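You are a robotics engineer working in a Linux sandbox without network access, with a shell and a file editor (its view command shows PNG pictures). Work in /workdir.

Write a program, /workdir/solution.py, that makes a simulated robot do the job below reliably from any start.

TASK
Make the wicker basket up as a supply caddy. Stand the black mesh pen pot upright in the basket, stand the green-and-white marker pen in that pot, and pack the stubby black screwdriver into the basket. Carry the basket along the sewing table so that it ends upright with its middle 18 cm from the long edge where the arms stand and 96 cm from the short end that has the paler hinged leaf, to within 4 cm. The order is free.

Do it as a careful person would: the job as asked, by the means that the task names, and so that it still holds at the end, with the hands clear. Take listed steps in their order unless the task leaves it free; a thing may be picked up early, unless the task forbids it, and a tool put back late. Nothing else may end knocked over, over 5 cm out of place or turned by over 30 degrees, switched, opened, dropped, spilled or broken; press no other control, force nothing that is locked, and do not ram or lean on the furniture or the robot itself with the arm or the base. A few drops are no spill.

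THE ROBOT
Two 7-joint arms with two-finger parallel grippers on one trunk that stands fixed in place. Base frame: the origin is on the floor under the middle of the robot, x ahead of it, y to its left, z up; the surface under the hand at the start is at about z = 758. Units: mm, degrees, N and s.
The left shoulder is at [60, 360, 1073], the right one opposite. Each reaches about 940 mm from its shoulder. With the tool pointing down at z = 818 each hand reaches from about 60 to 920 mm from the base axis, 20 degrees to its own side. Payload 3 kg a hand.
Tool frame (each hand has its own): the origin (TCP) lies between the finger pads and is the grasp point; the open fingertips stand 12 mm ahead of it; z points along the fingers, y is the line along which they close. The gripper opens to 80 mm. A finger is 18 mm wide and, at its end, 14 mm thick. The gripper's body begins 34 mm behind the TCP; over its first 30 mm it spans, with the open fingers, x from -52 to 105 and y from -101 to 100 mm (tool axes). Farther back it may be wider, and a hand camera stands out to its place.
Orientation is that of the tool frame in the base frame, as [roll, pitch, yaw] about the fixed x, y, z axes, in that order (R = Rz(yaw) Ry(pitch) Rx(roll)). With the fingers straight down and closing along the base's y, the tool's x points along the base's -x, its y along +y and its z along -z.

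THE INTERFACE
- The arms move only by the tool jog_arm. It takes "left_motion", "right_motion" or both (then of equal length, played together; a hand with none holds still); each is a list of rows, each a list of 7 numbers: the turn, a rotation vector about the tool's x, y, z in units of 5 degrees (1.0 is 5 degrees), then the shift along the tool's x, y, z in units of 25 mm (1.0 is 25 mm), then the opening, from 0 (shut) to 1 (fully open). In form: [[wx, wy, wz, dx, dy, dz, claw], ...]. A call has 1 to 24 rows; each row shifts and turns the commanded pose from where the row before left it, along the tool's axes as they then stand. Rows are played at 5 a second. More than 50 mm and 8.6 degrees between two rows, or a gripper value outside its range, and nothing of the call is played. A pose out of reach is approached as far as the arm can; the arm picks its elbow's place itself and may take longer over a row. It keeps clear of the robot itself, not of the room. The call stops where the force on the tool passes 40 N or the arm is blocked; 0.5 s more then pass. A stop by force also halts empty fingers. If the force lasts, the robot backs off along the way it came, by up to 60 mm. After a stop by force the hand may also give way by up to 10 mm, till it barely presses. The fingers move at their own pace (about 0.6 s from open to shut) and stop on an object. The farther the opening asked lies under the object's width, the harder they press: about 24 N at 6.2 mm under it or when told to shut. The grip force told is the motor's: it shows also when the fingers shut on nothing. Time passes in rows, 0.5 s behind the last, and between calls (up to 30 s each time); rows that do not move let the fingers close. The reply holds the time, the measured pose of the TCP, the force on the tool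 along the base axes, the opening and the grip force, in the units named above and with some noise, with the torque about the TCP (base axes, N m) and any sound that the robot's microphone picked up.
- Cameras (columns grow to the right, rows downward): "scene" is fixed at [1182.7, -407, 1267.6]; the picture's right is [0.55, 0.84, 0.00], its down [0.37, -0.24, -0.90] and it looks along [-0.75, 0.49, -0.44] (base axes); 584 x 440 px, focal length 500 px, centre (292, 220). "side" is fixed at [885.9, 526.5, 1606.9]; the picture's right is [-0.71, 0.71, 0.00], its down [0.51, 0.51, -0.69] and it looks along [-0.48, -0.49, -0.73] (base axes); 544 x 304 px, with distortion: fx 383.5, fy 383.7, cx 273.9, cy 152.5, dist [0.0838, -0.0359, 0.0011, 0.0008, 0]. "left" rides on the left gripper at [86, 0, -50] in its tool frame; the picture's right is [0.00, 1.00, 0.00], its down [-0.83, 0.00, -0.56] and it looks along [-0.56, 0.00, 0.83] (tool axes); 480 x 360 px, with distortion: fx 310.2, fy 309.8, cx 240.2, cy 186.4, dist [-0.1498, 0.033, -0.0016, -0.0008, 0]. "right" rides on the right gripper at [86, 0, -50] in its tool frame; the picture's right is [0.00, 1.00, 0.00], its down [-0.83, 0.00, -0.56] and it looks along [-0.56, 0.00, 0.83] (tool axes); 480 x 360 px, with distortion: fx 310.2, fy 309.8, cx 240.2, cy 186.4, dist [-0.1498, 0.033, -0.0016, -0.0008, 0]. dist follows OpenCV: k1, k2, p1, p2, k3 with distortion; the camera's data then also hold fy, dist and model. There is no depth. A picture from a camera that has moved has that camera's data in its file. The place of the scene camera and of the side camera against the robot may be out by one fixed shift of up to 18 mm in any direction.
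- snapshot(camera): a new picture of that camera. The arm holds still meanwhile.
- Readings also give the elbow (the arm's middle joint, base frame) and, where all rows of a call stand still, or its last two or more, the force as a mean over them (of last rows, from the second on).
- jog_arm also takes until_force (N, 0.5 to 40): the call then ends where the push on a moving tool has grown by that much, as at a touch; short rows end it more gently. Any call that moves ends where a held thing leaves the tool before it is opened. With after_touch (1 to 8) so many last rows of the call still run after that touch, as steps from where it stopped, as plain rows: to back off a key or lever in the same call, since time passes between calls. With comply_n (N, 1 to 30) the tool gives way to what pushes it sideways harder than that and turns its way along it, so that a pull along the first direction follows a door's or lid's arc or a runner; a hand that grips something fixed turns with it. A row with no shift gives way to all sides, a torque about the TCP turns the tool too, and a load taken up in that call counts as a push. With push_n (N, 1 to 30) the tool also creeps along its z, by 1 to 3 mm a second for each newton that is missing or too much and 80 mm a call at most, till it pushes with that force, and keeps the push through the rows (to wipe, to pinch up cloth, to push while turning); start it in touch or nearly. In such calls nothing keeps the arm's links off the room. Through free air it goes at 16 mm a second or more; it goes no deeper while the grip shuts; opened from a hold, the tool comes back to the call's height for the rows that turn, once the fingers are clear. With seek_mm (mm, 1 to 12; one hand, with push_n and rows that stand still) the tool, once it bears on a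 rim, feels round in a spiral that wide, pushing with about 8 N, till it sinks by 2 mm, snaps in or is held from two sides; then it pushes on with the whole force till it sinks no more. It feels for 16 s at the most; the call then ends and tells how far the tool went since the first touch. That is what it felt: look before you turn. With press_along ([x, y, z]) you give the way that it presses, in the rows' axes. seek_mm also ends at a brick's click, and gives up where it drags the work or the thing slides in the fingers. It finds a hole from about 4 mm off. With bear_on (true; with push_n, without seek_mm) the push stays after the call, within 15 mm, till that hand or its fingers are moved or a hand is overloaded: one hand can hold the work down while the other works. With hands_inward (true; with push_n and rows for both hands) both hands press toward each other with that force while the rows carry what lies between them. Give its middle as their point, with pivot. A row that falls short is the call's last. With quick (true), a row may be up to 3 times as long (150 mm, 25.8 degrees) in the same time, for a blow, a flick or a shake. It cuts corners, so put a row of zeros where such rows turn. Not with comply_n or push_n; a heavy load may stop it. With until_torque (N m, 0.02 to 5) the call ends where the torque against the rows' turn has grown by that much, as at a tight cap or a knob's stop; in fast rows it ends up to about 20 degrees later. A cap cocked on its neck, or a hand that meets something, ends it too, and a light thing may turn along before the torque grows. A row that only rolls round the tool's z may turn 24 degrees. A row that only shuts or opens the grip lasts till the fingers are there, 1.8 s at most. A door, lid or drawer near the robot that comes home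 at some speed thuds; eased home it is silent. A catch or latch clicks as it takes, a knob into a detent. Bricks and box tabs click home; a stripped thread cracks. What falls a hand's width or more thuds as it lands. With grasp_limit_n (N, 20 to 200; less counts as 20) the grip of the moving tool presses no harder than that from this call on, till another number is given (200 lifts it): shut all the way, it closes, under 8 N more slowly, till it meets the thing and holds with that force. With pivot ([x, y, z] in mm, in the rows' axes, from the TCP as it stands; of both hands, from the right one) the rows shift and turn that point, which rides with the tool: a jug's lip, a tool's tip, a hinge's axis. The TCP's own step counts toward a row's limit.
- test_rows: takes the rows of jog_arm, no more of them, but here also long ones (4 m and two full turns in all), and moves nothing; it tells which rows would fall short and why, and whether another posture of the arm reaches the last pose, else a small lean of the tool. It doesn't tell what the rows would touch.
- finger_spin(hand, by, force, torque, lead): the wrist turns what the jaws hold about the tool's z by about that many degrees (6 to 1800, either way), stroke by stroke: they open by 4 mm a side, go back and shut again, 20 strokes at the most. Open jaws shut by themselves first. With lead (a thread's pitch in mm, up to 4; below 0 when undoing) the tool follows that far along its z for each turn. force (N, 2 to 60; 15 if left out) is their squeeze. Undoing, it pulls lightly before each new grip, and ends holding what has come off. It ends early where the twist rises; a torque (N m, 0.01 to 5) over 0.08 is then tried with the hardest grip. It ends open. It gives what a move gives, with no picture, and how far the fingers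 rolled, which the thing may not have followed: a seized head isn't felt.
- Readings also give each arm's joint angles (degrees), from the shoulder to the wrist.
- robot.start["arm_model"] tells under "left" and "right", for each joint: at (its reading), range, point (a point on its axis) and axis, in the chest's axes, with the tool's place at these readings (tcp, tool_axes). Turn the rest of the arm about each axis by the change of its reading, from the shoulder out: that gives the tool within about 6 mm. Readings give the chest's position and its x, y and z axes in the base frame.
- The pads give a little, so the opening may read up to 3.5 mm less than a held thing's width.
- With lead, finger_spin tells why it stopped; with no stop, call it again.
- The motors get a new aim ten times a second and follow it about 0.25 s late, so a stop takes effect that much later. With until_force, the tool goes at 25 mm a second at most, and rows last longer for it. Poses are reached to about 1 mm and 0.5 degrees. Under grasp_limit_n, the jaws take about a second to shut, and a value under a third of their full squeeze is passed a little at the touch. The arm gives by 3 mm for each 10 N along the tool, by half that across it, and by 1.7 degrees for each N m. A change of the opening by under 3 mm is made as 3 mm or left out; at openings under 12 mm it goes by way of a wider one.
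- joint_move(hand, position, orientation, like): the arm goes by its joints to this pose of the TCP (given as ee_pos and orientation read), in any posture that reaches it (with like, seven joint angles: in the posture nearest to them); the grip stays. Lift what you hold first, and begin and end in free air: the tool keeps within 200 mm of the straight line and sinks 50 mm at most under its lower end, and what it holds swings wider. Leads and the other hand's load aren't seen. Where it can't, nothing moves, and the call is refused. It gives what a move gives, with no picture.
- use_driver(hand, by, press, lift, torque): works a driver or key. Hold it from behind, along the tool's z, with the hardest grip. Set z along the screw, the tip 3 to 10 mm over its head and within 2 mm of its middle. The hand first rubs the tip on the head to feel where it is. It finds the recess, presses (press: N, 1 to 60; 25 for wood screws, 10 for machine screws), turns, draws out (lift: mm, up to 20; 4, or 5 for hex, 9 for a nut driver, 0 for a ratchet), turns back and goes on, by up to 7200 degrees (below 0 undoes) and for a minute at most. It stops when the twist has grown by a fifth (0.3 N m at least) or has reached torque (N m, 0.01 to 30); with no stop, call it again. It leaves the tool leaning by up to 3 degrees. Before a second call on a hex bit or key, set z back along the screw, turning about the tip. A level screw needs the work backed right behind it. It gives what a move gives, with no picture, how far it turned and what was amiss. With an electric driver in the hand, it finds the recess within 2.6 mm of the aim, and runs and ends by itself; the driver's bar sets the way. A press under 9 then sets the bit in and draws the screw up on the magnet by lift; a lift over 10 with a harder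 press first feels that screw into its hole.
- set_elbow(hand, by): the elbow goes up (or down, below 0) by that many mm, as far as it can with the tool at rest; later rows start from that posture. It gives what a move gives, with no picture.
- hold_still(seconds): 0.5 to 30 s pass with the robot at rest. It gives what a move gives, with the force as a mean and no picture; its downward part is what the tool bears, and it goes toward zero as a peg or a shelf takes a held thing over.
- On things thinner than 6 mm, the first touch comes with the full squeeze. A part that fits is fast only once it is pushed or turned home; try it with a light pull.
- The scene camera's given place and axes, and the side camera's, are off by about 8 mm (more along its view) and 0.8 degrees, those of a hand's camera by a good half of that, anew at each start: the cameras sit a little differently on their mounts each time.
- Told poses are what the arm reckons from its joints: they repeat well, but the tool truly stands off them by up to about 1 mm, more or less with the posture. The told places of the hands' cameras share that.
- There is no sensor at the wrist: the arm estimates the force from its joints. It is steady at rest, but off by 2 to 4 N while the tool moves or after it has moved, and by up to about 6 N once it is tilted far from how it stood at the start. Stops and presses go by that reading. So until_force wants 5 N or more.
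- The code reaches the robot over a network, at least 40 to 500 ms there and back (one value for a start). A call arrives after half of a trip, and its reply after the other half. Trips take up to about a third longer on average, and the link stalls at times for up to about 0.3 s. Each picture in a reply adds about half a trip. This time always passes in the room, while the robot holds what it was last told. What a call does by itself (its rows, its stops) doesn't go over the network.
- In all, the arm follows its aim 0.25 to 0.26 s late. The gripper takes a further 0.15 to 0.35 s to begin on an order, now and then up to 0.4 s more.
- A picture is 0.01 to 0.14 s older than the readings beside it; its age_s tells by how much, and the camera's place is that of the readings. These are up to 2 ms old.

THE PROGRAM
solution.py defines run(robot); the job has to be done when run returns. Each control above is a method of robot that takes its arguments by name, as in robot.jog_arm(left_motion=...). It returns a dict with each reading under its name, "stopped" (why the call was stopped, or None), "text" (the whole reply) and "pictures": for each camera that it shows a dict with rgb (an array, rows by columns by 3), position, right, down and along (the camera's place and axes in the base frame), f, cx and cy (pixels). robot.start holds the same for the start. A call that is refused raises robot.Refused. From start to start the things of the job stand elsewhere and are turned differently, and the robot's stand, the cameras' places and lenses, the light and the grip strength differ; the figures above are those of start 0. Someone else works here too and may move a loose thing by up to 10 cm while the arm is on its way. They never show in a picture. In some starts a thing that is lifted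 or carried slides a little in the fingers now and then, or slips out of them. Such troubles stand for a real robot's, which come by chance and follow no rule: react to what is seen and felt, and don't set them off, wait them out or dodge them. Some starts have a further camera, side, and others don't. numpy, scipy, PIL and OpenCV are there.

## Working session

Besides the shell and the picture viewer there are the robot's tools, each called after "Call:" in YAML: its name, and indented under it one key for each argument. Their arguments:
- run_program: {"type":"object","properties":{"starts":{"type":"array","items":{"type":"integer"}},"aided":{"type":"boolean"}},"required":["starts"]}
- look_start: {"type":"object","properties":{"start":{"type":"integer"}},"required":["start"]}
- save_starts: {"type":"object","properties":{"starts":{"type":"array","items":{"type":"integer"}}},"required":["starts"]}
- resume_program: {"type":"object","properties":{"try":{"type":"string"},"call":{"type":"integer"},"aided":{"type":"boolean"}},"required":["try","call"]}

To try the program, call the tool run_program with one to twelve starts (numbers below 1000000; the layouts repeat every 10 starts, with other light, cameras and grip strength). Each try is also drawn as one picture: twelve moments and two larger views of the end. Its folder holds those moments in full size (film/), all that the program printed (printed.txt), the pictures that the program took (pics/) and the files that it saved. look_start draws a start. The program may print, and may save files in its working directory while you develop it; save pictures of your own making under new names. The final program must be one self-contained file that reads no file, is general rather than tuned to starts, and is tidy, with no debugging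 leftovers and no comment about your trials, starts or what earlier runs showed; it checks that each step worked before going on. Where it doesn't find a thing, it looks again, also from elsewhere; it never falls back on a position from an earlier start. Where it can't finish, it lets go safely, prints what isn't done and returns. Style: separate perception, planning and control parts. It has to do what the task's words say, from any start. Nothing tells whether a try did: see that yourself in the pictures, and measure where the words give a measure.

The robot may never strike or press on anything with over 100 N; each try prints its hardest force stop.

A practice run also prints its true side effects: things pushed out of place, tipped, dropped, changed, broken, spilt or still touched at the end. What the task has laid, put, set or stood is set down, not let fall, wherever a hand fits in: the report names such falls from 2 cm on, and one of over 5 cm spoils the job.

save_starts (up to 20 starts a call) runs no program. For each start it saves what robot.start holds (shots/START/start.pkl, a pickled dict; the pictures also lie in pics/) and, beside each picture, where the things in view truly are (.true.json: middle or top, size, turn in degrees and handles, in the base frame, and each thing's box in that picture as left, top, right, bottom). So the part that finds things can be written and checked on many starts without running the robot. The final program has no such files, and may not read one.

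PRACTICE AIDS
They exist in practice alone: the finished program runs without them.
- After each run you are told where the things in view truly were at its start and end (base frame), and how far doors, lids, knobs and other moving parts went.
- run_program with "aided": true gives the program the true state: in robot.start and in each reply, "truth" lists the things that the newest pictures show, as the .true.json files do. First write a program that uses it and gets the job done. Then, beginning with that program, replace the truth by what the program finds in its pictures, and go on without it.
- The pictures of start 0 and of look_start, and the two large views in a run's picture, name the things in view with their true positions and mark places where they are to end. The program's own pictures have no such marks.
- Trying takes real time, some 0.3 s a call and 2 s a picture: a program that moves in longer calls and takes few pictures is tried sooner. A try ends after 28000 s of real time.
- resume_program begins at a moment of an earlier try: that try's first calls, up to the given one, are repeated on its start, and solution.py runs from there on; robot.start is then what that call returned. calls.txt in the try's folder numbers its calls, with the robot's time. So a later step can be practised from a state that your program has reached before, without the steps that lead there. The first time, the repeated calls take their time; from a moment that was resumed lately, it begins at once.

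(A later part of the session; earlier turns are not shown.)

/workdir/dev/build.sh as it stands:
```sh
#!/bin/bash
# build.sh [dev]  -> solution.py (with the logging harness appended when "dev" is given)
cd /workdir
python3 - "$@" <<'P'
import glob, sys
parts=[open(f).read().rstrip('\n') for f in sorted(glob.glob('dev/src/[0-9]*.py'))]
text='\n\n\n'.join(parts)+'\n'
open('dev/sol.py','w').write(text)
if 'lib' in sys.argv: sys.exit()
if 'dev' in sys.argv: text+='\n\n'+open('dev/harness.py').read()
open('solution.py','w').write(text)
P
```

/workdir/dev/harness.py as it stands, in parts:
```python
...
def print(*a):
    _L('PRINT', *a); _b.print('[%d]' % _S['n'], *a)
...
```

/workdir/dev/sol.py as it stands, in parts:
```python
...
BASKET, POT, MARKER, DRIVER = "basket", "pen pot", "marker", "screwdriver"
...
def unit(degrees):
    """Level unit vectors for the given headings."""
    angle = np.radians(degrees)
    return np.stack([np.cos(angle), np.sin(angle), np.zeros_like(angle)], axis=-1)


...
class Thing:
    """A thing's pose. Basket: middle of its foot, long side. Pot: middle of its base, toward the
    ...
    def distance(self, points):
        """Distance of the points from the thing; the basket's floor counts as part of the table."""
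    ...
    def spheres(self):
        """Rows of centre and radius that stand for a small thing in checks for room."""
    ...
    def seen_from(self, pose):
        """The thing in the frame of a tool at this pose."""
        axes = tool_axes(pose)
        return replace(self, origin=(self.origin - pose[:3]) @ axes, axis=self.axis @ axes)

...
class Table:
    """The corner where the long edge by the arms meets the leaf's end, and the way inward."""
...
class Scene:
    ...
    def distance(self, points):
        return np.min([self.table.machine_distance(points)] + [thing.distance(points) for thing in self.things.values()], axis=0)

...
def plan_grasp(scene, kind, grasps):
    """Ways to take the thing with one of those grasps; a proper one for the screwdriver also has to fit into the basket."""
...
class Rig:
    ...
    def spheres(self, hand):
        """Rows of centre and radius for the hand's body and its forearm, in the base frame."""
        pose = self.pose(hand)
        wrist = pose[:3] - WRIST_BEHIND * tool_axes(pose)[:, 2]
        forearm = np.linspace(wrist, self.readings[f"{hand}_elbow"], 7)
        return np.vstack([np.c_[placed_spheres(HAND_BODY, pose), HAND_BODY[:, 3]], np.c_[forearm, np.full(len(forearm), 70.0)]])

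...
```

View /workdir/dev/m.png

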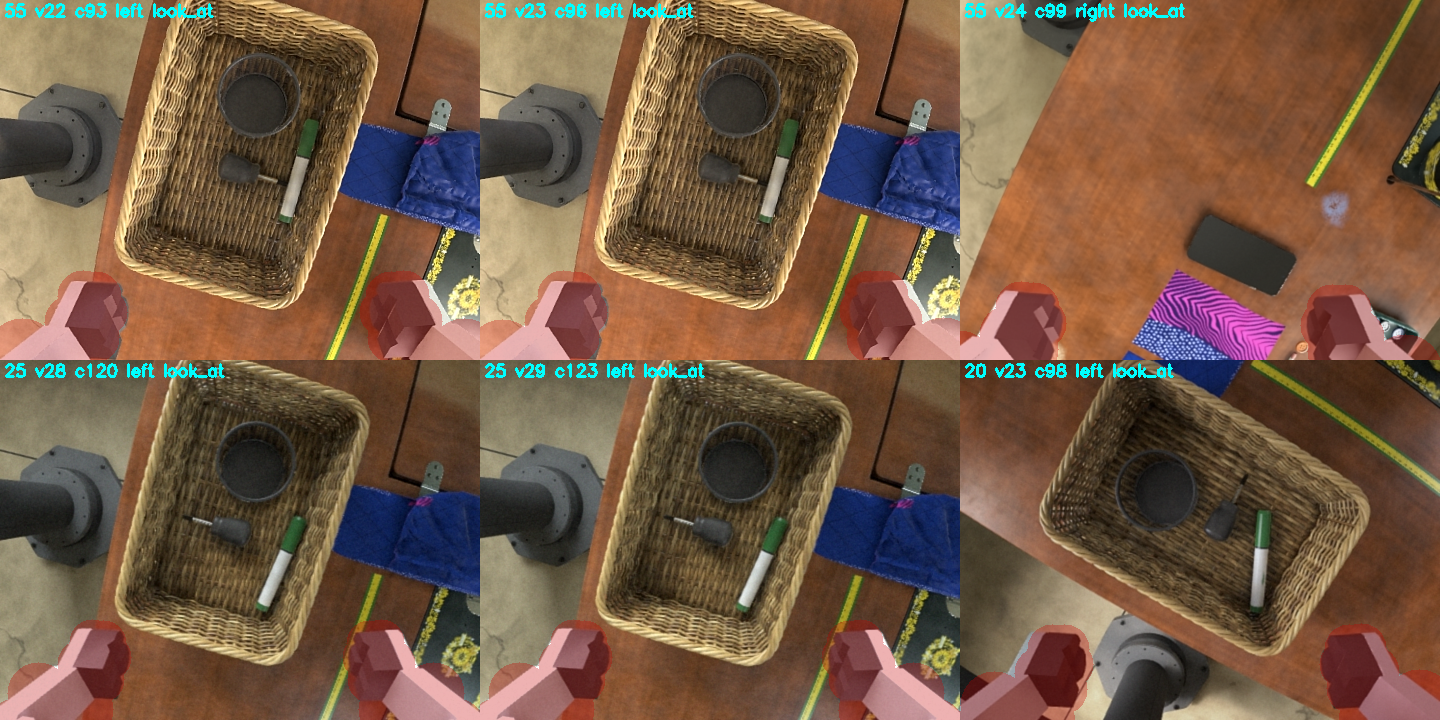

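```bash
cd /workdir; dev/build.sh lib; cat > /tmp/t.py <<'E'
import sys,time; sys.path.insert(0,'/workdir/dev')
from sol import *
table=Table(np.array([480.,750,758]),unit(0.))
bas=Thing(BASKET,np.array([650.,100,758]),unit(90.))
for hd in (0,20,40,60,90):
    print('angle from long axis',hd)
    for across in (0,15,30,45,60):
        row=''
        for along in (0,15,30,45,60,75,90,105):
            m=Thing(MARKER,bas.origin+[across,along,17],unit(90.+hd))
            if (bas.distance(m.spheres()[:,:3])<7).any(): row+='    #'; continue
            sc=Scene(table,{BASKET:bas,MARKER:m}); g=plan_grasp(sc,MARKER,proper_grasps); h=plan_grasp(sc,MARKER,makeshift_grasps)
            row+='    P' if g else '%5.0f'%abs(np.degrees(np.arcsin(m.seen_from(h[0].pose).axis[1]))) if h else '    .'
        print(across,row,sep='\t')
E
OMP_NUM_THREADS=1 python3 /tmp/t.py
```

```text
angle from long axis 0
0	    .    .    .    .    .    #    #    #
15	    .    .    .    .    .    #    #    #
30	    .    .    .    .    .    #    #    #
45	    .    .    .    .    .    #    #    #
60	    .    .    .    .    .    #    #    #
angle from long axis 20
0	   40   40   40   40   40   40    #    #
15	   40   40   40   40   40    .    #    #
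30	   40   40   40    .    .    .    #    #
45	    .    .    .    .    .    .    #    #
60	    #    #    #    #    #    #    #    #
angle from long axis 40
0	   20   20   20   20   20    .    #    #
15	   20   20   20   40   40    .    #    #
30	   20   20   40   40    .    .    #    #
45	    #    #    #    #    #    #    #    #
60	    #    #    #    #    #    #    #    #
angle from long axis 60
0	    0    0    0    0   40    .    .    #
15	    0    0    0    .    .    .    .    #
30	    #    #    #    #    #    #    #    #
45	    #    #    #    #    #    #    #    #
60	    #    #    #    #    #    #    #    #
angle from long axis 90
0	    0    0    0   20    .    .    .    .
15	    P    P    P   20    .    .    .    .
30	    #    #    #    #    #    #    #    #
45	    #    #    #    #    #    #    #    #
60	    #    #    #    #    #    #    #    #
```

```bash
cd /workdir; wc -l dev/src/*.py; cat dev/build.sh; cat dev/src/00_models.py
```

```text
  249 dev/src/00_models.py
  398 dev/src/10_perception.py
  437 dev/src/20_planning.py
  131 dev/src/30_control.py
  411 dev/src/40_task.py
 1626 total
#!/bin/bash
# build.sh [dev]  -> solution.py (with the logging harness appended when "dev" is given)
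cd /workdir
python3 - "$@" <<'P'
import glob, sys
parts=[open(f).read().rstrip('\n') for f in sorted(glob.glob('dev/src/[0-9]*.py'))]
text='\n\n\n'.join(parts)+'\n'
open('dev/sol.py','w').write(text)
if 'lib' in sys.argv: sys.exit()
if 'dev' in sys.argv: text+='\n\n'+open('dev/harness.py').read()
open('solution.py','w').write(text)
P
"""Make up the wicker basket as a supply caddy and carry it to its place on the sewing table.

The screwdriver is laid in the basket, the pen pot is stood beside it, the marker is stood in
the pot, and both hands carry the basket. Everything is found with the hand cameras, and each
step is chosen from a fresh look at the work, so a step that failed is simply done again.

Lengths are in mm and angles in degrees, in the base frame. A tool pose is the array
[x, y, z, heading, pitch, roll]: with the fingers down, the camera side of the hand faces
`heading`; a positive pitch lifts that side.
"""
from collections import Counter
from contextlib import suppress
from dataclasses import dataclass, replace

import cv2
import numpy as np
from scipy.ndimage import map_coordinates
from scipy.spatial.transform import Rotation

# ======================================================================================
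# Models: the job, the things and the robot
# ======================================================================================

TABLE_Z = 758.0
GOAL = (180.0, 960.0)          # the basket's middle, from the long edge and from the leaf's end
GOAL_SLACK = 28.0              # of the 40 mm allowed; the rest covers the error of measuring
TABLE_LENGTH = 1720.0
MACHINE_FROM, MACHINE_HEIGHT = 505.0, 260.0    # the sewing machine: behind the long edge, and above the table
MACHINE_MIDDLE, MACHINE_HALF = 765.0, 205.0    # from the leaf's end
CLUTTER_BEHIND = 65.0          # beside the machine, small things stand this much farther back

BASKET, POT, MARKER, DRIVER = "basket", "pen pot", "marker", "screwdriver"
STRADDLED_POT = "straddled pen pot"            # with the fingers round its outside, not on its wall
BASKET_RIM = np.array([159.0, 109.0])          # outer half sizes
BASKET_FOOT = np.array([149.0, 97.0])
BASKET_HEIGHT, BASKET_FLOOR, BASKET_WALL, BASKET_CORNER = 100.0, 8.0, 13.0, 32.0
POT_RADIUS, POT_HEIGHT, POT_FLOOR, POT_WALL = 40.0, 98.0, 7.0, 3.5
MARKER_HALF = 67.5
CAP_RADIUS, BARREL_RADIUS, HANDLE_RADIUS = 9.5, 8.5, 17.0
RODS = {MARKER: [(-58.0, 58.0, CAP_RADIUS)],   # capsules along the axis: from, to, radius
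        DRIVER: [(-5.0, 20.0, HANDLE_RADIUS), (20.0, 70.0, 3.5)]}
LYING_HEIGHT = {MARKER: 9.0, DRIVER: 16.0, POT: POT_RADIUS}

HANDS = ("left", "right")
SIDE = {"left": 1.0, "right": -1.0}
OTHER = {"left": "right", "right": "left"}
SHOULDER = {hand: np.array([60.0, 360.0 * SIDE[hand], 1073.0]) for hand in HANDS}
CAMERA_AT = np.array([86.0, 0.0, -50.0])       # in the tool frame
CAMERA_TILT = 34.0                             # the pitch at which a hand camera looks straight down
WRIST_BEHIND, WRIST_OFFSET, WRIST_TWIST, FOREARM_RADIUS = 207.0, 88.0, 155.0, 75.0
ARM_FOLDED, ARM_STRETCH = 230.0, 712.0         # from the shoulder to the wrist
FULL_OPENING, FINGER_WIDTH = 80.0, 18.0
FINGER_EDGES = np.array([[(3, -11.7), (8.5, -6.5)], [(9.5, -6), (9.5, 9.4)], [(9.5, 9.4), (14.4, 9.4)],    # of its white part:
                         [(14.4, 9.4), (14.4, -6)], [(16, -6.5), (23, -17)]])       # behind the pad's face, and tool z
UP = np.array([0.0, 0.0, 1.0])


class Setback(Exception):
    """A step did not go as planned; the work has to be looked at anew."""


class Obstruction(Setback):
    """A hand did not get where it was to go, so it had better go elsewhere next time."""


def unit(degrees):
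    """Level unit vectors for the given headings."""
    angle = np.radians(degrees)
    return np.stack([np.cos(angle), np.sin(angle), np.zeros_like(angle)], axis=-1)


def heading_of(vector):
    return np.degrees(np.arctan2(vector[..., 1], vector[..., 0]))


def wrapped(degrees, period=360.0):
    return (degrees + period / 2) % period - period / 2


def length(vectors):
    return np.linalg.norm(vectors, axis=-1)


def normalised(vectors):
    return vectors / np.maximum(length(vectors), 1e-9)[..., None]


def grid(*ranges):
    """All combinations of the given values, one per row."""
    return np.stack(np.meshgrid(*ranges, indexing="ij"), axis=-1).reshape(-1, len(ranges)).astype(float)


def at_height(points, z):
    points = np.asarray(points, float)
    return np.concatenate([points[..., :2], np.broadcast_to(z, points.shape[:-1])[..., None]], axis=-1)


def tool_axes(poses):
    """Rotation matrices of tool poses; their columns are the tool's x, y and z."""
    poses = np.asarray(poses, float)
    angles = np.stack([180.0 + poses[..., 5], -poses[..., 4], poses[..., 3]], axis=-1)
    matrices = Rotation.from_euler("xyz", angles.reshape(-1, 3), degrees=True).as_matrix()
    return matrices.reshape(poses.shape[:-1] + (3, 3))


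def shifted(poses, offset):
    poses = np.array(poses, float)
    poses[..., :3] += offset
    return poses


def box_distance(points, half):
    """Signed distance of level points from a rectangle with the basket's round corners."""
    excess = np.abs(points) - (half - BASKET_CORNER)
    return length(np.maximum(excess, 0)) + np.minimum(excess.max(axis=-1), 0) - BASKET_CORNER


@dataclass(frozen=True, eq=False)
class Thing:
    """A thing's pose. Basket: middle of its foot, long side. Pot: middle of its base, toward the
    mouth. Marker: middle, toward the cap. Screwdriver: middle of the grip, toward the tip."""
    kind: str
    origin: np.ndarray
    axis: np.ndarray
    score: float = 1.0

    @property
    def upright(self):
        return abs(self.axis[2]) > 0.7

    @property
    def grip(self):
        """What the fingers have to deal with, for a thing given in the tool frame."""
        return STRADDLED_POT if self.kind == POT and not self.upright else self.kind

    def level_coordinates(self, points):
        """The points along and across the thing's level axis."""
        return (points - self.origin) @ np.stack([self.axis, np.cross(UP, self.axis)], axis=1)

    def covers(self, points, margin=0.0):
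        """Whether the points lie over the basket's foot."""
        return box_distance(self.level_coordinates(points), BASKET_FOOT) < margin

    def distance(self, points):
        """Distance of the points from the thing; the basket's floor counts as part of the table."""
        offset = points - self.origin
        if self.kind == BASKET:
            rise = np.clip(offset[..., 2:] / (BASKET_HEIGHT - 15), 0, 1)
            middle = BASKET_FOOT + (BASKET_RIM - BASKET_FOOT) * rise - BASKET_WALL / 2
            beside = np.abs(box_distance(self.level_coordinates(points), middle))
            above = np.maximum(offset[..., 2] - BASKET_HEIGHT + BASKET_WALL / 2, 0)
            return np.hypot(beside, above) - BASKET_WALL / 2
        along = offset @ self.axis
        radial = length(offset - along[..., None] * self.axis)
        if self.kind == POT:
            beyond = along - np.clip(along, 0, POT_HEIGHT)
            return np.hypot(radial - POT_RADIUS + POT_WALL / 2, beyond) - POT_WALL / 2
        return np.min([np.hypot(radial, along - np.clip(along, start, end)) - radius
                       for start, end, radius in RODS[self.kind]], axis=0)

    def spheres(self):
        """Rows of centre and radius that stand for a small thing in checks for room."""
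        if self.kind == POT:
            first = normalised(np.cross(self.axis, [0.3, 1.0, 0.1]))
            ring = unit(np.arange(0, 360, 20.0))[:, :2] @ np.stack([first, np.cross(self.axis, first)])
            centres = np.concatenate([self.origin + ring * (POT_RADIUS - 6) + self.axis * along
                                      for along in np.linspace(6, POT_HEIGHT - 6, 5)])
            return np.c_[centres, np.full(len(centres), 6.0)]
        return np.array([[*(self.origin + self.axis * along), radius]
                         for start, end, radius in RODS[self.kind] for along in np.linspace(start, end, 9)])

    def seen_from(self, pose):
        """The thing in the frame of a tool at this pose."""
        axes = tool_axes(pose)
        return replace(self, origin=(self.origin - pose[:3]) @ axes, axis=self.axis @ axes)

    def carried_to(self, pose):
        """A thing given in the tool frame, in the base frame."""
        axes = tool_axes(pose)
        return replace(self, origin=pose[:3] + axes @ self.origin, axis=axes @ self.axis)


def displacement(before, after):
    """How far a thing has moved; for the basket, how far its ends have."""
    shift = length(after.origin - before.origin)
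    if before.kind != BASKET:
        return shift
    return shift + np.radians(abs(wrapped(heading_of(after.axis) - heading_of(before.axis), 180))) * BASKET_RIM[0] / 2


@dataclass(frozen=True, eq=False)
class Table:
    """The corner where the long edge by the arms meets the leaf's end, and the way inward."""
    corner: np.ndarray
    inward: np.ndarray

    def place(self, from_edge, from_end):
        return (self.corner + np.multiply.outer(from_edge, self.inward)
                + np.multiply.outer(from_end, np.cross(self.inward, UP)))

    def spots(self, spacing):
        """Points all over the part of the table that is in front of the sewing machine."""
        return self.place(*grid(np.arange(0, MACHINE_FROM - 25, spacing), np.arange(0, TABLE_LENGTH, spacing)).T)

    def coordinates(self, points):
        offset = points - self.corner
        return offset @ self.inward, offset @ np.cross(self.inward, UP)

    def in_front(self, points):
        """Whether the points lie over the table, in front of the sewing machine."""
        from_edge = self.coordinates(points)[0]
        return (from_edge > 0) & (from_edge < MACHINE_FROM - 25)

    def machine_distance(self, points):
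        from_edge, from_end = self.coordinates(points)
        beside = np.abs(from_end - MACHINE_MIDDLE) - MACHINE_HALF
        before = np.maximum(MACHINE_FROM - from_edge, np.minimum(beside, MACHINE_FROM + CLUTTER_BEHIND - from_edge))
        return np.maximum(before, points[..., 2] - TABLE_Z - MACHINE_HEIGHT)


# Rows of centre and radius, in the tool frame, that stand for a hand's body, camera and wrist
HAND_BODY = np.vstack([grid([-18, 0, 18], np.linspace(-93, 93, 13), [-42, -66, -92], [8]),
                       grid([-44], [-12, 12], [-42, -60, -78], [8]),
                       [[92, 0, -60, 23], [72, 0, -78, 10], [55, 0, -92, 10],
                        [0, 0, -130, 48], [0, 0, -170, 50], [0, 0, -WRIST_BEHIND, 62]]])


def finger_spheres(opening):
    gap = opening / 2
    finger = np.vstack([grid([-4, 4], [gap + 5, gap + 9], [7, -2], [5]),
                        grid([-4, 4], [gap + 7, gap + 19], [-13, -25], [6])])
    return np.vstack([finger, finger * [1, -1, 1, 1]])


def forearm_points(hand, poses):
    """Where the wrist's middle and the forearm next to it may be at their lowest, for each pose."""
    pointing = tool_axes(poses)[..., 2]
    flange = poses[..., :3] - WRIST_BEHIND * pointing
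    outward = at_height(flange - SHOULDER[hand], 0.0)
    wrist = flange - WRIST_OFFSET * normalised(outward - (outward * pointing).sum(axis=-1, keepdims=True) * pointing)
    return np.stack([wrist, wrist + 110 * normalised(SHOULDER[hand] + UP * 100 - wrist)], axis=-2)


def placed_spheres(spheres, poses):
    """Centres in the base frame of spheres that ride with the tool, for each pose."""
    poses = np.asarray(poses, float)
    return poses[..., None, :3] + spheres[:, :3] @ np.swapaxes(tool_axes(poses), -1, -2)
```

```bash
cd /workdir; cat dev/src/10_perception.py
```

```text
# ======================================================================================
# Perception: a thing's outline is laid over colour maps of the pictures and moved till it fits
# ======================================================================================

SURE = {"table": 0.45, BASKET: 0.4, POT: 0.48, DRIVER: 0.6, MARKER: 0.45, "marker in pot": 0.3, "held marker": 0.4}
LIKELY = -0.15                 # a fit this far short of sure is worth a second look
ALL_ROUND = np.arange(0.0, 180.0, 10.0)        # the headings that a basket can have


def ramp(values, zero, one):
    return np.clip((values - zero) / (one - zero), 0, 1)


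def log_colours(rgb):
    """Logarithms of the colour channels, and of red and blue against green."""
    logs = np.log(cv2.GaussianBlur(rgb.astype(np.float32), (0, 0), 0.8) + 6)
    return logs, logs[..., 0] - logs[..., 1], logs[..., 2] - logs[..., 1]


def wood_tint(rgb):
    """Red and blue against green of the table's wood: the reddest large area of a picture."""
    _, red, blue = log_colours(rgb)
    warm = (blue < -0.15) & (red > 0.1)
    wood = warm & (np.abs(red - np.percentile(red[warm], 75)) < 0.08)
    return float(np.median(red[wood])), float(np.median(blue[wood]))


class View:
    """One picture with its camera, as maps of how much each pixel looks like each material."""

    def __init__(self, picture, tint, camera_shift=0.0, robot_spheres=np.empty((0, 4))):
        self.position = np.asarray(picture["position"], float) + camera_shift
        self.axes = np.array([picture["right"], picture["down"], picture["along"]], float)
        self.focal = picture["f"], picture.get("fy", picture["f"])
        self.centre = picture["cx"], picture["cy"]
        self.dist = picture.get("dist", np.zeros(5))

        logs, red, blue = log_colours(picture["rgb"])
        red, blue = red - tint[0], blue - tint[1]
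        yellow = -(red + 1.16 * blue)
        colourless = ramp(cv2.dilate(blue, np.ones((5, 5))), 0.9, 0.65) * ramp(red, -0.8, -0.65)     # nor the edge of blue cloth
        grey = colourless * ramp(blue, 0.05, 0.3)
        warm = (blue < 0.15) & (red > -0.35)
        light = logs[..., 1] - np.median(logs[..., 1][warm] if warm.mean() > 0.02 else logs[..., 1])
        self.maps = {
            "wood": ramp(red, -0.27, -0.12) * ramp(blue, 0.35, 0.2) * ramp(red, 0.35, 0.2),
            "wicker": np.minimum(ramp(yellow, 0.06, 0.18), ramp(yellow, 0.55, 0.4)) * ramp(blue, 0.3, 0.18),
            "black": grey * ramp(light, 0.55, 0.15),
            "mesh": colourless * ramp(blue, 0.0, 0.55) * ramp(light, 0.55, 0.15),
            "white": grey * ramp(light, 0.0, 0.5),
            "green": ramp(red, -0.52, -0.75) * ramp(blue, 0.4, 0.22) * ramp(blue, -0.45, -0.3),
            "brightness": np.exp(logs[..., 1])}
        hidden = self._hidden_by(robot_spheres, red.shape)
        for values in self.maps.values():
            values[hidden] = np.nan

    def _hidden_by(self, spheres, shape):
        mask = np.zeros(shape, np.uint8)
        columns, rows = self.project(spheres[:, :3])
        radii = self.focal[0] * spheres[:, 3] / np.maximum((spheres[:, :3] - self.position) @ self.axes[2], 1)
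        for column, row, radius in zip(columns, rows, radii):
            if abs(column) + abs(row) < 2000:
                cv2.circle(mask, (int(column), int(row)), int(radius), 1, -1)
        return mask > 0

    def project(self, points):
        """Columns and rows of the points; those behind the camera land far outside."""
        local = (points - self.position) @ self.axes.T
        depth = np.maximum(local[..., 2], 1e-3)
        x, y = np.clip(local[..., 0] / depth, -9, 9), np.clip(local[..., 1] / depth, -9, 9)
        k1, k2, p1, p2, k3 = self.dist
        r2 = x * x + y * y
        gain = 1 + r2 * (k1 + r2 * (k2 + r2 * k3))
        column = self.centre[0] + self.focal[0] * (x * gain + 2 * p1 * x * y + p2 * (r2 + 2 * x * x))
        row = self.centre[1] + self.focal[1] * (y * gain + p1 * (r2 + 2 * y * y) + 2 * p2 * x * y)
        return np.where((r2 < 2.5) & (local[..., 2] > 20), column, -1e4), row

    def shows(self, point):
        """Whether the point lies within the picture."""
        column, row = self.project(point)
        rows, columns = self.maps["wood"].shape
        return 0 < column < columns and 0 < row < rows

    def sample(self, material, points):
        """The map's values at the points; NaN where they are not in sight."""
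        columns, rows = self.project(points)
        return map_coordinates(self.maps[material], [rows, columns], order=1, cval=np.nan)

    def contrast(self, material, inner, outer, needed=0.7):
        """How much more of the material the inner probes meet than their outer partners."""
        return mean_in_sight(self.sample(material, inner) - self.sample(material, outer), needed)


def mean_in_sight(values, needed):
    """Mean over the last axis, marked down where less than the needed share is in sight."""
    return np.nansum(values, axis=-1) / np.maximum(np.isfinite(values).sum(axis=-1), needed * values.shape[-1])


def best_fit(score, seeds, steps, keep=5):
    """The parameters with the highest score, and that score, climbing from the best seeds."""
    if not len(seeds):
        return np.zeros(len(steps)), 0.0
    values = np.concatenate([score(seeds[i:i + 2000]) for i in range(0, len(seeds), 2000)])
    moves = grid(*[[0, -1, 1]] * len(steps)) * steps
    fits = []
    for parameters in seeds[np.argsort(-values)[:keep]]:
        for scale in (1.0, 0.5, 0.25, 0.125):
            for _ in range(8):
                trials = parameters + moves * scale
                values = score(trials)
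                parameters = trials[values.argmax()]
                if values.argmax() == 0:
                    break
        fits.append((parameters, float(values.max())))
    return max(fits, key=lambda fit: fit[1])


def find_camera_shift(view, pose, opening):
    """How far a hand camera sits from its told place, in the tool frame, going by where the white
    fingers are in its picture."""
    starts, ends = FINGER_EDGES[:, 0], FINGER_EDGES[:, 1]
    outward = normalised(ends - starts)[:, ::-1] * [-1, 1]
    on_edges = np.linspace(starts, ends, 6)[1:-1] + [opening / 2, 0]

    def probes(way):
        points = np.concatenate([on_edges + way * gap * outward for gap in (0.5, 1.4)]).reshape(-1, 2)
        return np.vstack([np.c_[np.full(len(points), FINGER_WIDTH / 2), points * [finger, 1]] for finger in (-1, 1)])

    def score(shifts):
        inner, outer = (view.sample("brightness", pose[:3] + (probes(way) - shifts[:, None]) @ tool_axes(pose).T) for way in (-1, 1))
        return mean_in_sight(np.tanh((inner - outer) / 100), 0.7)

    return best_fit(score, grid(*[np.arange(-15, 15.1, 1.25)] * 3), [0.8] * 3)[0]


def find_table(views):
    """The table's corner at the end that has the pale leaf, or None."""
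    def probes(corners, offsets):
        inward = unit(corners[:, 2])[:, None]
        offsets = np.asarray(offsets, float)
        return (at_height(corners, TABLE_Z)[:, None] + offsets[:, :1] * inward
                + offsets[:, 1:] * np.cross(inward, UP))

    def score(edge_length, depths):
        edge = [((depth, along), (-depth, along)) for along in np.arange(40, edge_length, 25) for depth in depths]
        end = [((across, depth), (across, -depth)) for across in np.arange(40, 290, 15) for depth in depths]

        def contrast(corners, pairs):
            inner, outer = (probes(corners, side) for side in zip(*pairs))
            steps = [view.sample("wood", inner) - view.sample("wood", outer) for view in views]
            return mean_in_sight(np.concatenate(steps, axis=-1), 0.5 / len(views))

        return lambda corners: (contrast(corners, edge) + contrast(corners, end)) / 2

    seeds = grid(np.arange(300, 650, 16), np.arange(450, 1100, 16), np.arange(-15, 16, 3))
    rough, _ = best_fit(score(600, [14]), seeds, [8, 8, 1.5])
    corner, quality = best_fit(score(1400, [3, 6, 12]), rough + grid([0], [0], np.arange(-3, 3.1, 0.5)), [4, 4, 0.3], keep=2)
    on_leaf = probes(corner[None], grid(np.arange(350, 450, 15), np.arange(50, 230, 15)))
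    leaf = max(mean_in_sight(view.sample("wicker", on_leaf), 0.1)[0] for view in views)
    if quality < SURE["table"] or leaf < 0.15:
        return None
    return Table(at_height(corner, TABLE_Z), unit(corner[2]))


def basket_fit(view, poses, widths, needed=0.5):
    """How well wicker fills the outline that a basket at each (x, y, heading) would have."""
    outward = unit(np.r_[np.repeat([0, 180], 9), np.repeat([90, 270], 13), 45, 135, 225, 315].astype(float))[:, :2]
    spread = np.r_[np.tile(np.linspace(-1, 1, 9), 2), np.tile(np.linspace(-1, 1, 13), 2), np.zeros(4)]
    sign = np.where(np.abs(outward) > 0.1, np.sign(outward), spread[:, None])
    frames = np.stack([unit(poses[:, 2]), unit(poses[:, 2] + 90)], axis=1)
    rim_z = TABLE_Z + BASKET_HEIGHT - BASKET_WALL / 2
    rim, foot = (at_height(poses, z)[:, None] + (sign * (half - BASKET_CORNER) + outward * BASKET_CORNER) @ frames
                 for half, z in ((BASKET_RIM, rim_z), (BASKET_FOOT, TABLE_Z + 5)))
    normals = outward @ frames
    foot = view.position + (foot - view.position) * (view.position[2] - rim_z) / (view.position[2] - TABLE_Z - 5)
    outline = np.where(((foot - rim) * normals).sum(axis=-1, keepdims=True) > 0, foot, rim)
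    inner, outer = (np.concatenate([outline + normals * side * width for width in widths], axis=1) for side in (-1, 1))
    return view.contrast("wicker", inner, outer, needed)


def find_basket(view, spots, headings):
    """The basket that fits best, with its middle near one of the spots."""
    seeds = np.c_[np.repeat(spots[:, :2], len(headings), axis=0), np.tile(headings, len(spots))]
    rough, _ = best_fit(lambda poses: basket_fit(view, poses, (10, 24)), seeds, [10, 10, 4], keep=3)
    pose, quality = best_fit(lambda poses: basket_fit(view, poses, (2.5, 5, 9)), rough[None], [4, 4, 1.5])
    return Thing(BASKET, at_height(pose, TABLE_Z), unit(pose[2]), quality)


def rim_in_place(views, basket):
    """Whether close views, each of a part of the rim, show the basket's outline where it should be."""
    pose = np.r_[basket.origin[:2], heading_of(basket.axis)]
    poses = pose + grid(np.arange(-110, 111, 5), np.arange(-110, 111, 5), [0])
    fits = sum(basket_fit(view, poses, (4, 10), needed=0.1) for view in views)
    return fits[length(poses - pose) <= 12].max() > 0.85 * fits.max()


def rod_probes(view, origins, axes, stations):
    """Points at (along, across) on rods, across being the way their outline is seen from the view. A third and
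    a fourth number are the radii of an end face and of a band round the rod, which a slanted view shifts."""
    along, aside, end_radius, band_radius = np.array([(*station, 0.0, 0.0)[:4] for station in stations]).T
    sight = normalised(origins - view.position)
    across = np.cross(axes, sight)
    slant = ((axes * sight).sum(axis=-1) / np.maximum(length(across), 0.55))[:, None]
    along = along + np.abs(slant) * end_radius * np.sign(along) + slant * band_radius
    return origins[:, None] + along[..., None] * axes[:, None] + aside[:, None] * normalised(across)[:, None]


def rod_contrast(view, origins, axes, material, pairs, needed=0.7):
    inner, outer = (rod_probes(view, origins, axes, side) for side in zip(*pairs))
    return view.contrast(material, inner, outer, needed)


def flanks(alongs, inner, outer):
    return [((along, side * inner), (along, side * outer)) for along in alongs for side in (-1, 1)]


def marker_fit(view, origins, axes):
    """How well a green cap and a white barrel lie where each of these markers has them."""
    on_cap, on_barrel = (22.5, 0, 0, 8), (13.5, 0, 0, 8)
    cap = flanks(np.arange(24, 64, 6), 5.5, 13.5) + [((63, 0, 6), (72, 0, 6)), (on_cap, on_barrel)] * 2
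    barrel = flanks(np.arange(-54, 13, 8), 5, 12.5) + [((-55, 0, 0, 8), (-64, 0, 0, 8)), (on_barrel, on_cap)] * 2
    parts = [rod_contrast(view, origins, axes, "green", cap, 0.5), rod_contrast(view, origins, axes, "white", barrel, 0.5)]
    return (np.min(parts, axis=0) + np.mean(parts, axis=0)) / 2


def driver_fit(view, origins, axes):
    """How well a black grip with a thin shaft lies where each of these screwdrivers has them."""
    sides = flanks([-12, -4, 4, 12], 13.5, 22) + flanks([-8, 8], 5, 30) + flanks([20, 27], 9.5, 19)
    butt = [((-20 + gap, across, 15), (-20 - gap, across, 15)) for gap in (2.5, 5, 10) for across in (-6, 0, 6)]
    front = [((31 - gap, across, 3), (31 + gap, across, 3)) for gap in (2.5, 5, 10) for across in (-7.5, 7.5)]
    grip = [rod_contrast(view, origins, axes, "black", pairs) for pairs in (sides[::2], sides[1::2], butt, front)]
    shaft = sum(rod_contrast(view, origins, axes, material, flanks(np.arange(44, 72, 4), 0.5, 8), 0.4)
                for material in ("black", "white"))
    return 0.3 * np.min(grip, axis=0) + 0.45 * np.average(grip, axis=0, weights=[2, 2, 1, 1]) + 0.25 * shaft.clip(max=1)


def pot_ring(view, origins, axes, along, radius):
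    """Points on a ring round each of these pots, and the way outward from the ring as the view sees it."""
    first = normalised(np.cross(axes, [0.013, 0.007, 1.0]))
    circle = unit(np.arange(0, 360, 12.0))
    radial = circle[:, :1] * first[:, None] + circle[:, 1:2] * np.cross(axes, first)[:, None]
    points = (origins + axes * along)[:, None] + radial * radius
    outward = normalised(np.cross(np.cross(axes[:, None], radial), points - view.position))
    return points, outward * np.sign((outward * radial).sum(axis=-1, keepdims=True))


def pot_fit(view, origins, axes):
    """How well a solid base and a thin rim lie where each of these pots has them."""
    def off_axis(points, along):
        """How far from the pot's axis the lines of sight through the points cross that level."""
        centres, rays = (origins + axes * along - view.position)[:, None], points - view.position
        share = (centres * axes[:, None]).sum(axis=-1) / ((rays * axes[:, None]).sum(axis=-1) + 1e-9)
        return length(rays * share[..., None] - centres)

    def steps(inner, outer):
        """Outer probes that meet another solid part of the pot tell nothing."""
        on_pot = ((off_axis(outer, POT_FLOOR) < POT_RADIUS + 3)
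                  | (np.abs(off_axis(outer, POT_HEIGHT - 3) - POT_RADIUS + 2) < 4))
        return np.where(on_pot, np.nan, np.tanh(2.5 * (view.sample("mesh", inner) - view.sample("mesh", outer))))

    rim, across = pot_ring(view, origins, axes, POT_HEIGHT - 2, POT_RADIUS - 1.5)
    ridge = mean_in_sight(np.fmin(*(steps(rim, rim + across * gap) for gap in (-6, 6))), 0.4)
    base, across = pot_ring(view, origins, axes, POT_FLOOR, POT_RADIUS)
    disc = mean_in_sight(np.hstack([steps(base - across * inner, base + across * outer)
                                    for inner, outer in ((3, 5), (6, 10), (14, 17))]), 0.4)
    return 0.6 * np.minimum(ridge + 0.2, disc) + 0.2 * (ridge + disc)


def lying_pot_fit(view, origins, axes):
    """The same for lying pots, whose mesh is seen doubled and so gives them an outline too."""
    def end(along, way):
        ring, outward = pot_ring(view, origins, axes, along, POT_RADIUS)
        steps = view.sample("black", ring - 3 * outward) - view.sample("black", ring + 5 * outward)
        return mean_in_sight(np.where(way * (outward * axes[:, None]).sum(axis=-1) > 0.4, steps, np.nan), 0.12)

    pairs = flanks(np.arange(7, POT_HEIGHT, 12), POT_RADIUS - 7, POT_RADIUS + 5)
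    sides = [rod_contrast(view, origins, axes, "black", pairs[side::2], 0.5) for side in (0, 1)]
    outline = np.tanh(2.5 * np.array([*sides, end(1, -1), end(POT_HEIGHT - 1, 1)]))
    return 0.6 * pot_fit(view, origins, axes) + 0.2 * (outline.min(axis=0) + outline.mean(axis=0))


def support_height(points, basket):
    """Height of what lies under the points: the basket's floor or the table."""
    return TABLE_Z + BASKET_FLOOR * basket.covers(at_height(points, TABLE_Z))


def behind_wall(view, points, basket):
    """Whether a wall of the basket stands between the camera and the points."""
    share = (TABLE_Z + BASKET_HEIGHT - points[..., 2:]) / (view.position[2] - points[..., 2:])
    at_rim = points + (view.position - points) * share
    return (box_distance(basket.level_coordinates(at_rim), BASKET_RIM) < 0) != basket.covers(points)


def find_resting(view, kind, spots, basket):
    """The marker, screwdriver or pot that fits best, resting near one of the spots."""
    lying_fit, material, anchor, spread = {MARKER: (marker_fit, "green", 43.0, 2.0), DRIVER: (driver_fit, "black", 0.0, 6.0),
                                           POT: (lying_pot_fit, "black", 0.0, 25.0)}[kind]

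    def lying(poses):
        axes = unit(poses[:, 2])
        return at_height(poses, support_height(poses, basket) + LYING_HEIGHT[kind]) - anchor * axes, axes

    def standing(poses):
        return at_height(poses, support_height(poses, basket)), np.tile(UP, (len(poses), 1))

    def search(fit, posture, height, headings, steps):
        points = at_height(spots, support_height(spots, basket) + height)
        patch = view.sample(material, points[:, None] + unit(np.arange(0, 360, 60.0)) * spread)
        likely = spots[(mean_in_sight(patch, 0.5) > 0.4) & ~behind_wall(view, points, basket)]
        seeds = np.c_[np.repeat(likely[:, :2], len(headings), axis=0), np.tile(headings, len(likely))]
        pose, quality = best_fit(lambda poses: fit(view, *posture(poses)), seeds, steps)
        origins, axes = posture(pose[None])
        return Thing(kind, origins[0], axes[0], quality)

    fits = [search(pot_fit, standing, POT_FLOOR, [0.0], [4, 4, 0])] if kind == POT else []
    if not fits or sureness(fits[0]) < 0:
        fits.append(search(lying_fit, lying, LYING_HEIGHT[kind], np.arange(0, 360, 10.0), [4, 4, 5]))
    return max(fits, key=sureness)


def find_marker_in_pot(view, pot):
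    """The marker that fits best among those standing in the pot."""
    depth = POT_HEIGHT - POT_FLOOR
    play = POT_RADIUS - POT_WALL - BARREL_RADIUS + 2

    def posture(rests, cap_up):
        """Rows of where the marker meets the pot's floor and where it passes the mouth."""
        foot = pot.origin + at_height(rests[:, :2], POT_FLOOR + 2)
        rising = normalised(at_height(rests[:, 2:] - rests[:, :2], depth))
        return foot + rising * MARKER_HALF, rising * cap_up

    def inside(rests):
        return np.maximum(length(rests[:, :2]), length(rests[:, 2:])) <= play

    seeds = grid(*[np.arange(-28, 29, 7)] * 4)
    markers = []
    for cap_up in (-1, 1):
        rest, quality = best_fit(lambda rests: marker_fit(view, *posture(rests, cap_up)) * inside(rests),
                                 seeds[inside(seeds)], [4] * 4)
        origins, axes = posture(rest[None], cap_up)
        markers.append(Thing(MARKER, origins[0], axes[0], quality))
    return max(markers, key=sureness)


def sureness(thing):
    """Above zero for a fit that is good enough to be the thing."""
    return thing.score - SURE["marker in pot" if thing.kind == MARKER and thing.upright else thing.kind]


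def find_thing(view, kind, spots, known):
    """What fits best near the spots, given the other things that are known."""
    if kind == BASKET:
        return find_basket(view, spots[::9], ALL_ROUND)
    pot = known.get(POT)
    if kind == POT or not (pot and pot.upright):
        return find_resting(view, kind, spots, known[BASKET])
    in_pot = length((spots - pot.origin)[:, :2]) < POT_RADIUS + 8
    fits = [find_resting(view, kind, spots[~in_pot], known[BASKET])]
    if kind == MARKER and in_pot.any():
        fits.append(find_marker_in_pot(view, pot))
    return max(fits, key=sureness)


def find_near(view, kind, point, radius, table, known):
    """What fits best within the radius of the point."""
    spots = at_height(point[:2] + grid(*[np.arange(-radius, radius + 1, 6)] * 2), TABLE_Z)
    thing = find_thing(view, kind, spots[table.in_front(spots)], known)
    if kind == BASKET and thing.axis @ known[BASKET].axis < 0:
        return replace(thing, axis=-thing.axis)
    return thing


def find_held_marker(view, pose, expected):
    """The marker, in the tool frame, as it has swung between the pads of a hand at this pose."""
    way = np.sign(expected.origin @ expected.axis)       # +1: the cap points away from the fingers
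    reach = abs(expected.origin @ expected.axis)

    def posture(slopes):
        outward = unit(slopes)[..., [0, 2, 1]]
        return expected.origin + (outward - expected.axis * way) * reach, outward * way

    def score(holds):
        """Rows of the slope, and of how far the view may be out along the marker and across it."""
        origins, directions = posture(holds[:, 0])
        origins = origins + directions * holds[:, 1:2] + holds[:, 2:] * [0, 1, 0]
        fit = marker_fit(view, pose[:3] + origins @ tool_axes(pose).T, directions @ tool_axes(pose).T)
        return fit - 0.006 * length(origins - expected.origin).clip(max=15)

    hold, quality = best_fit(score, grid(np.arange(-10, 135, 3), np.arange(-16, 17, 4), [-5, 0, 5]), [2, 2, 1])
    return Thing(MARKER, *posture(hold[0]), quality)


def clutter_at(view, points):
    """From 0 to 1, how surely something other than the basket covers the table at the points."""
    points = at_height(points, TABLE_Z)
    return np.nan_to_num(1 - view.sample("wood", points) - view.sample("wicker", points)).clip(min=0)
```

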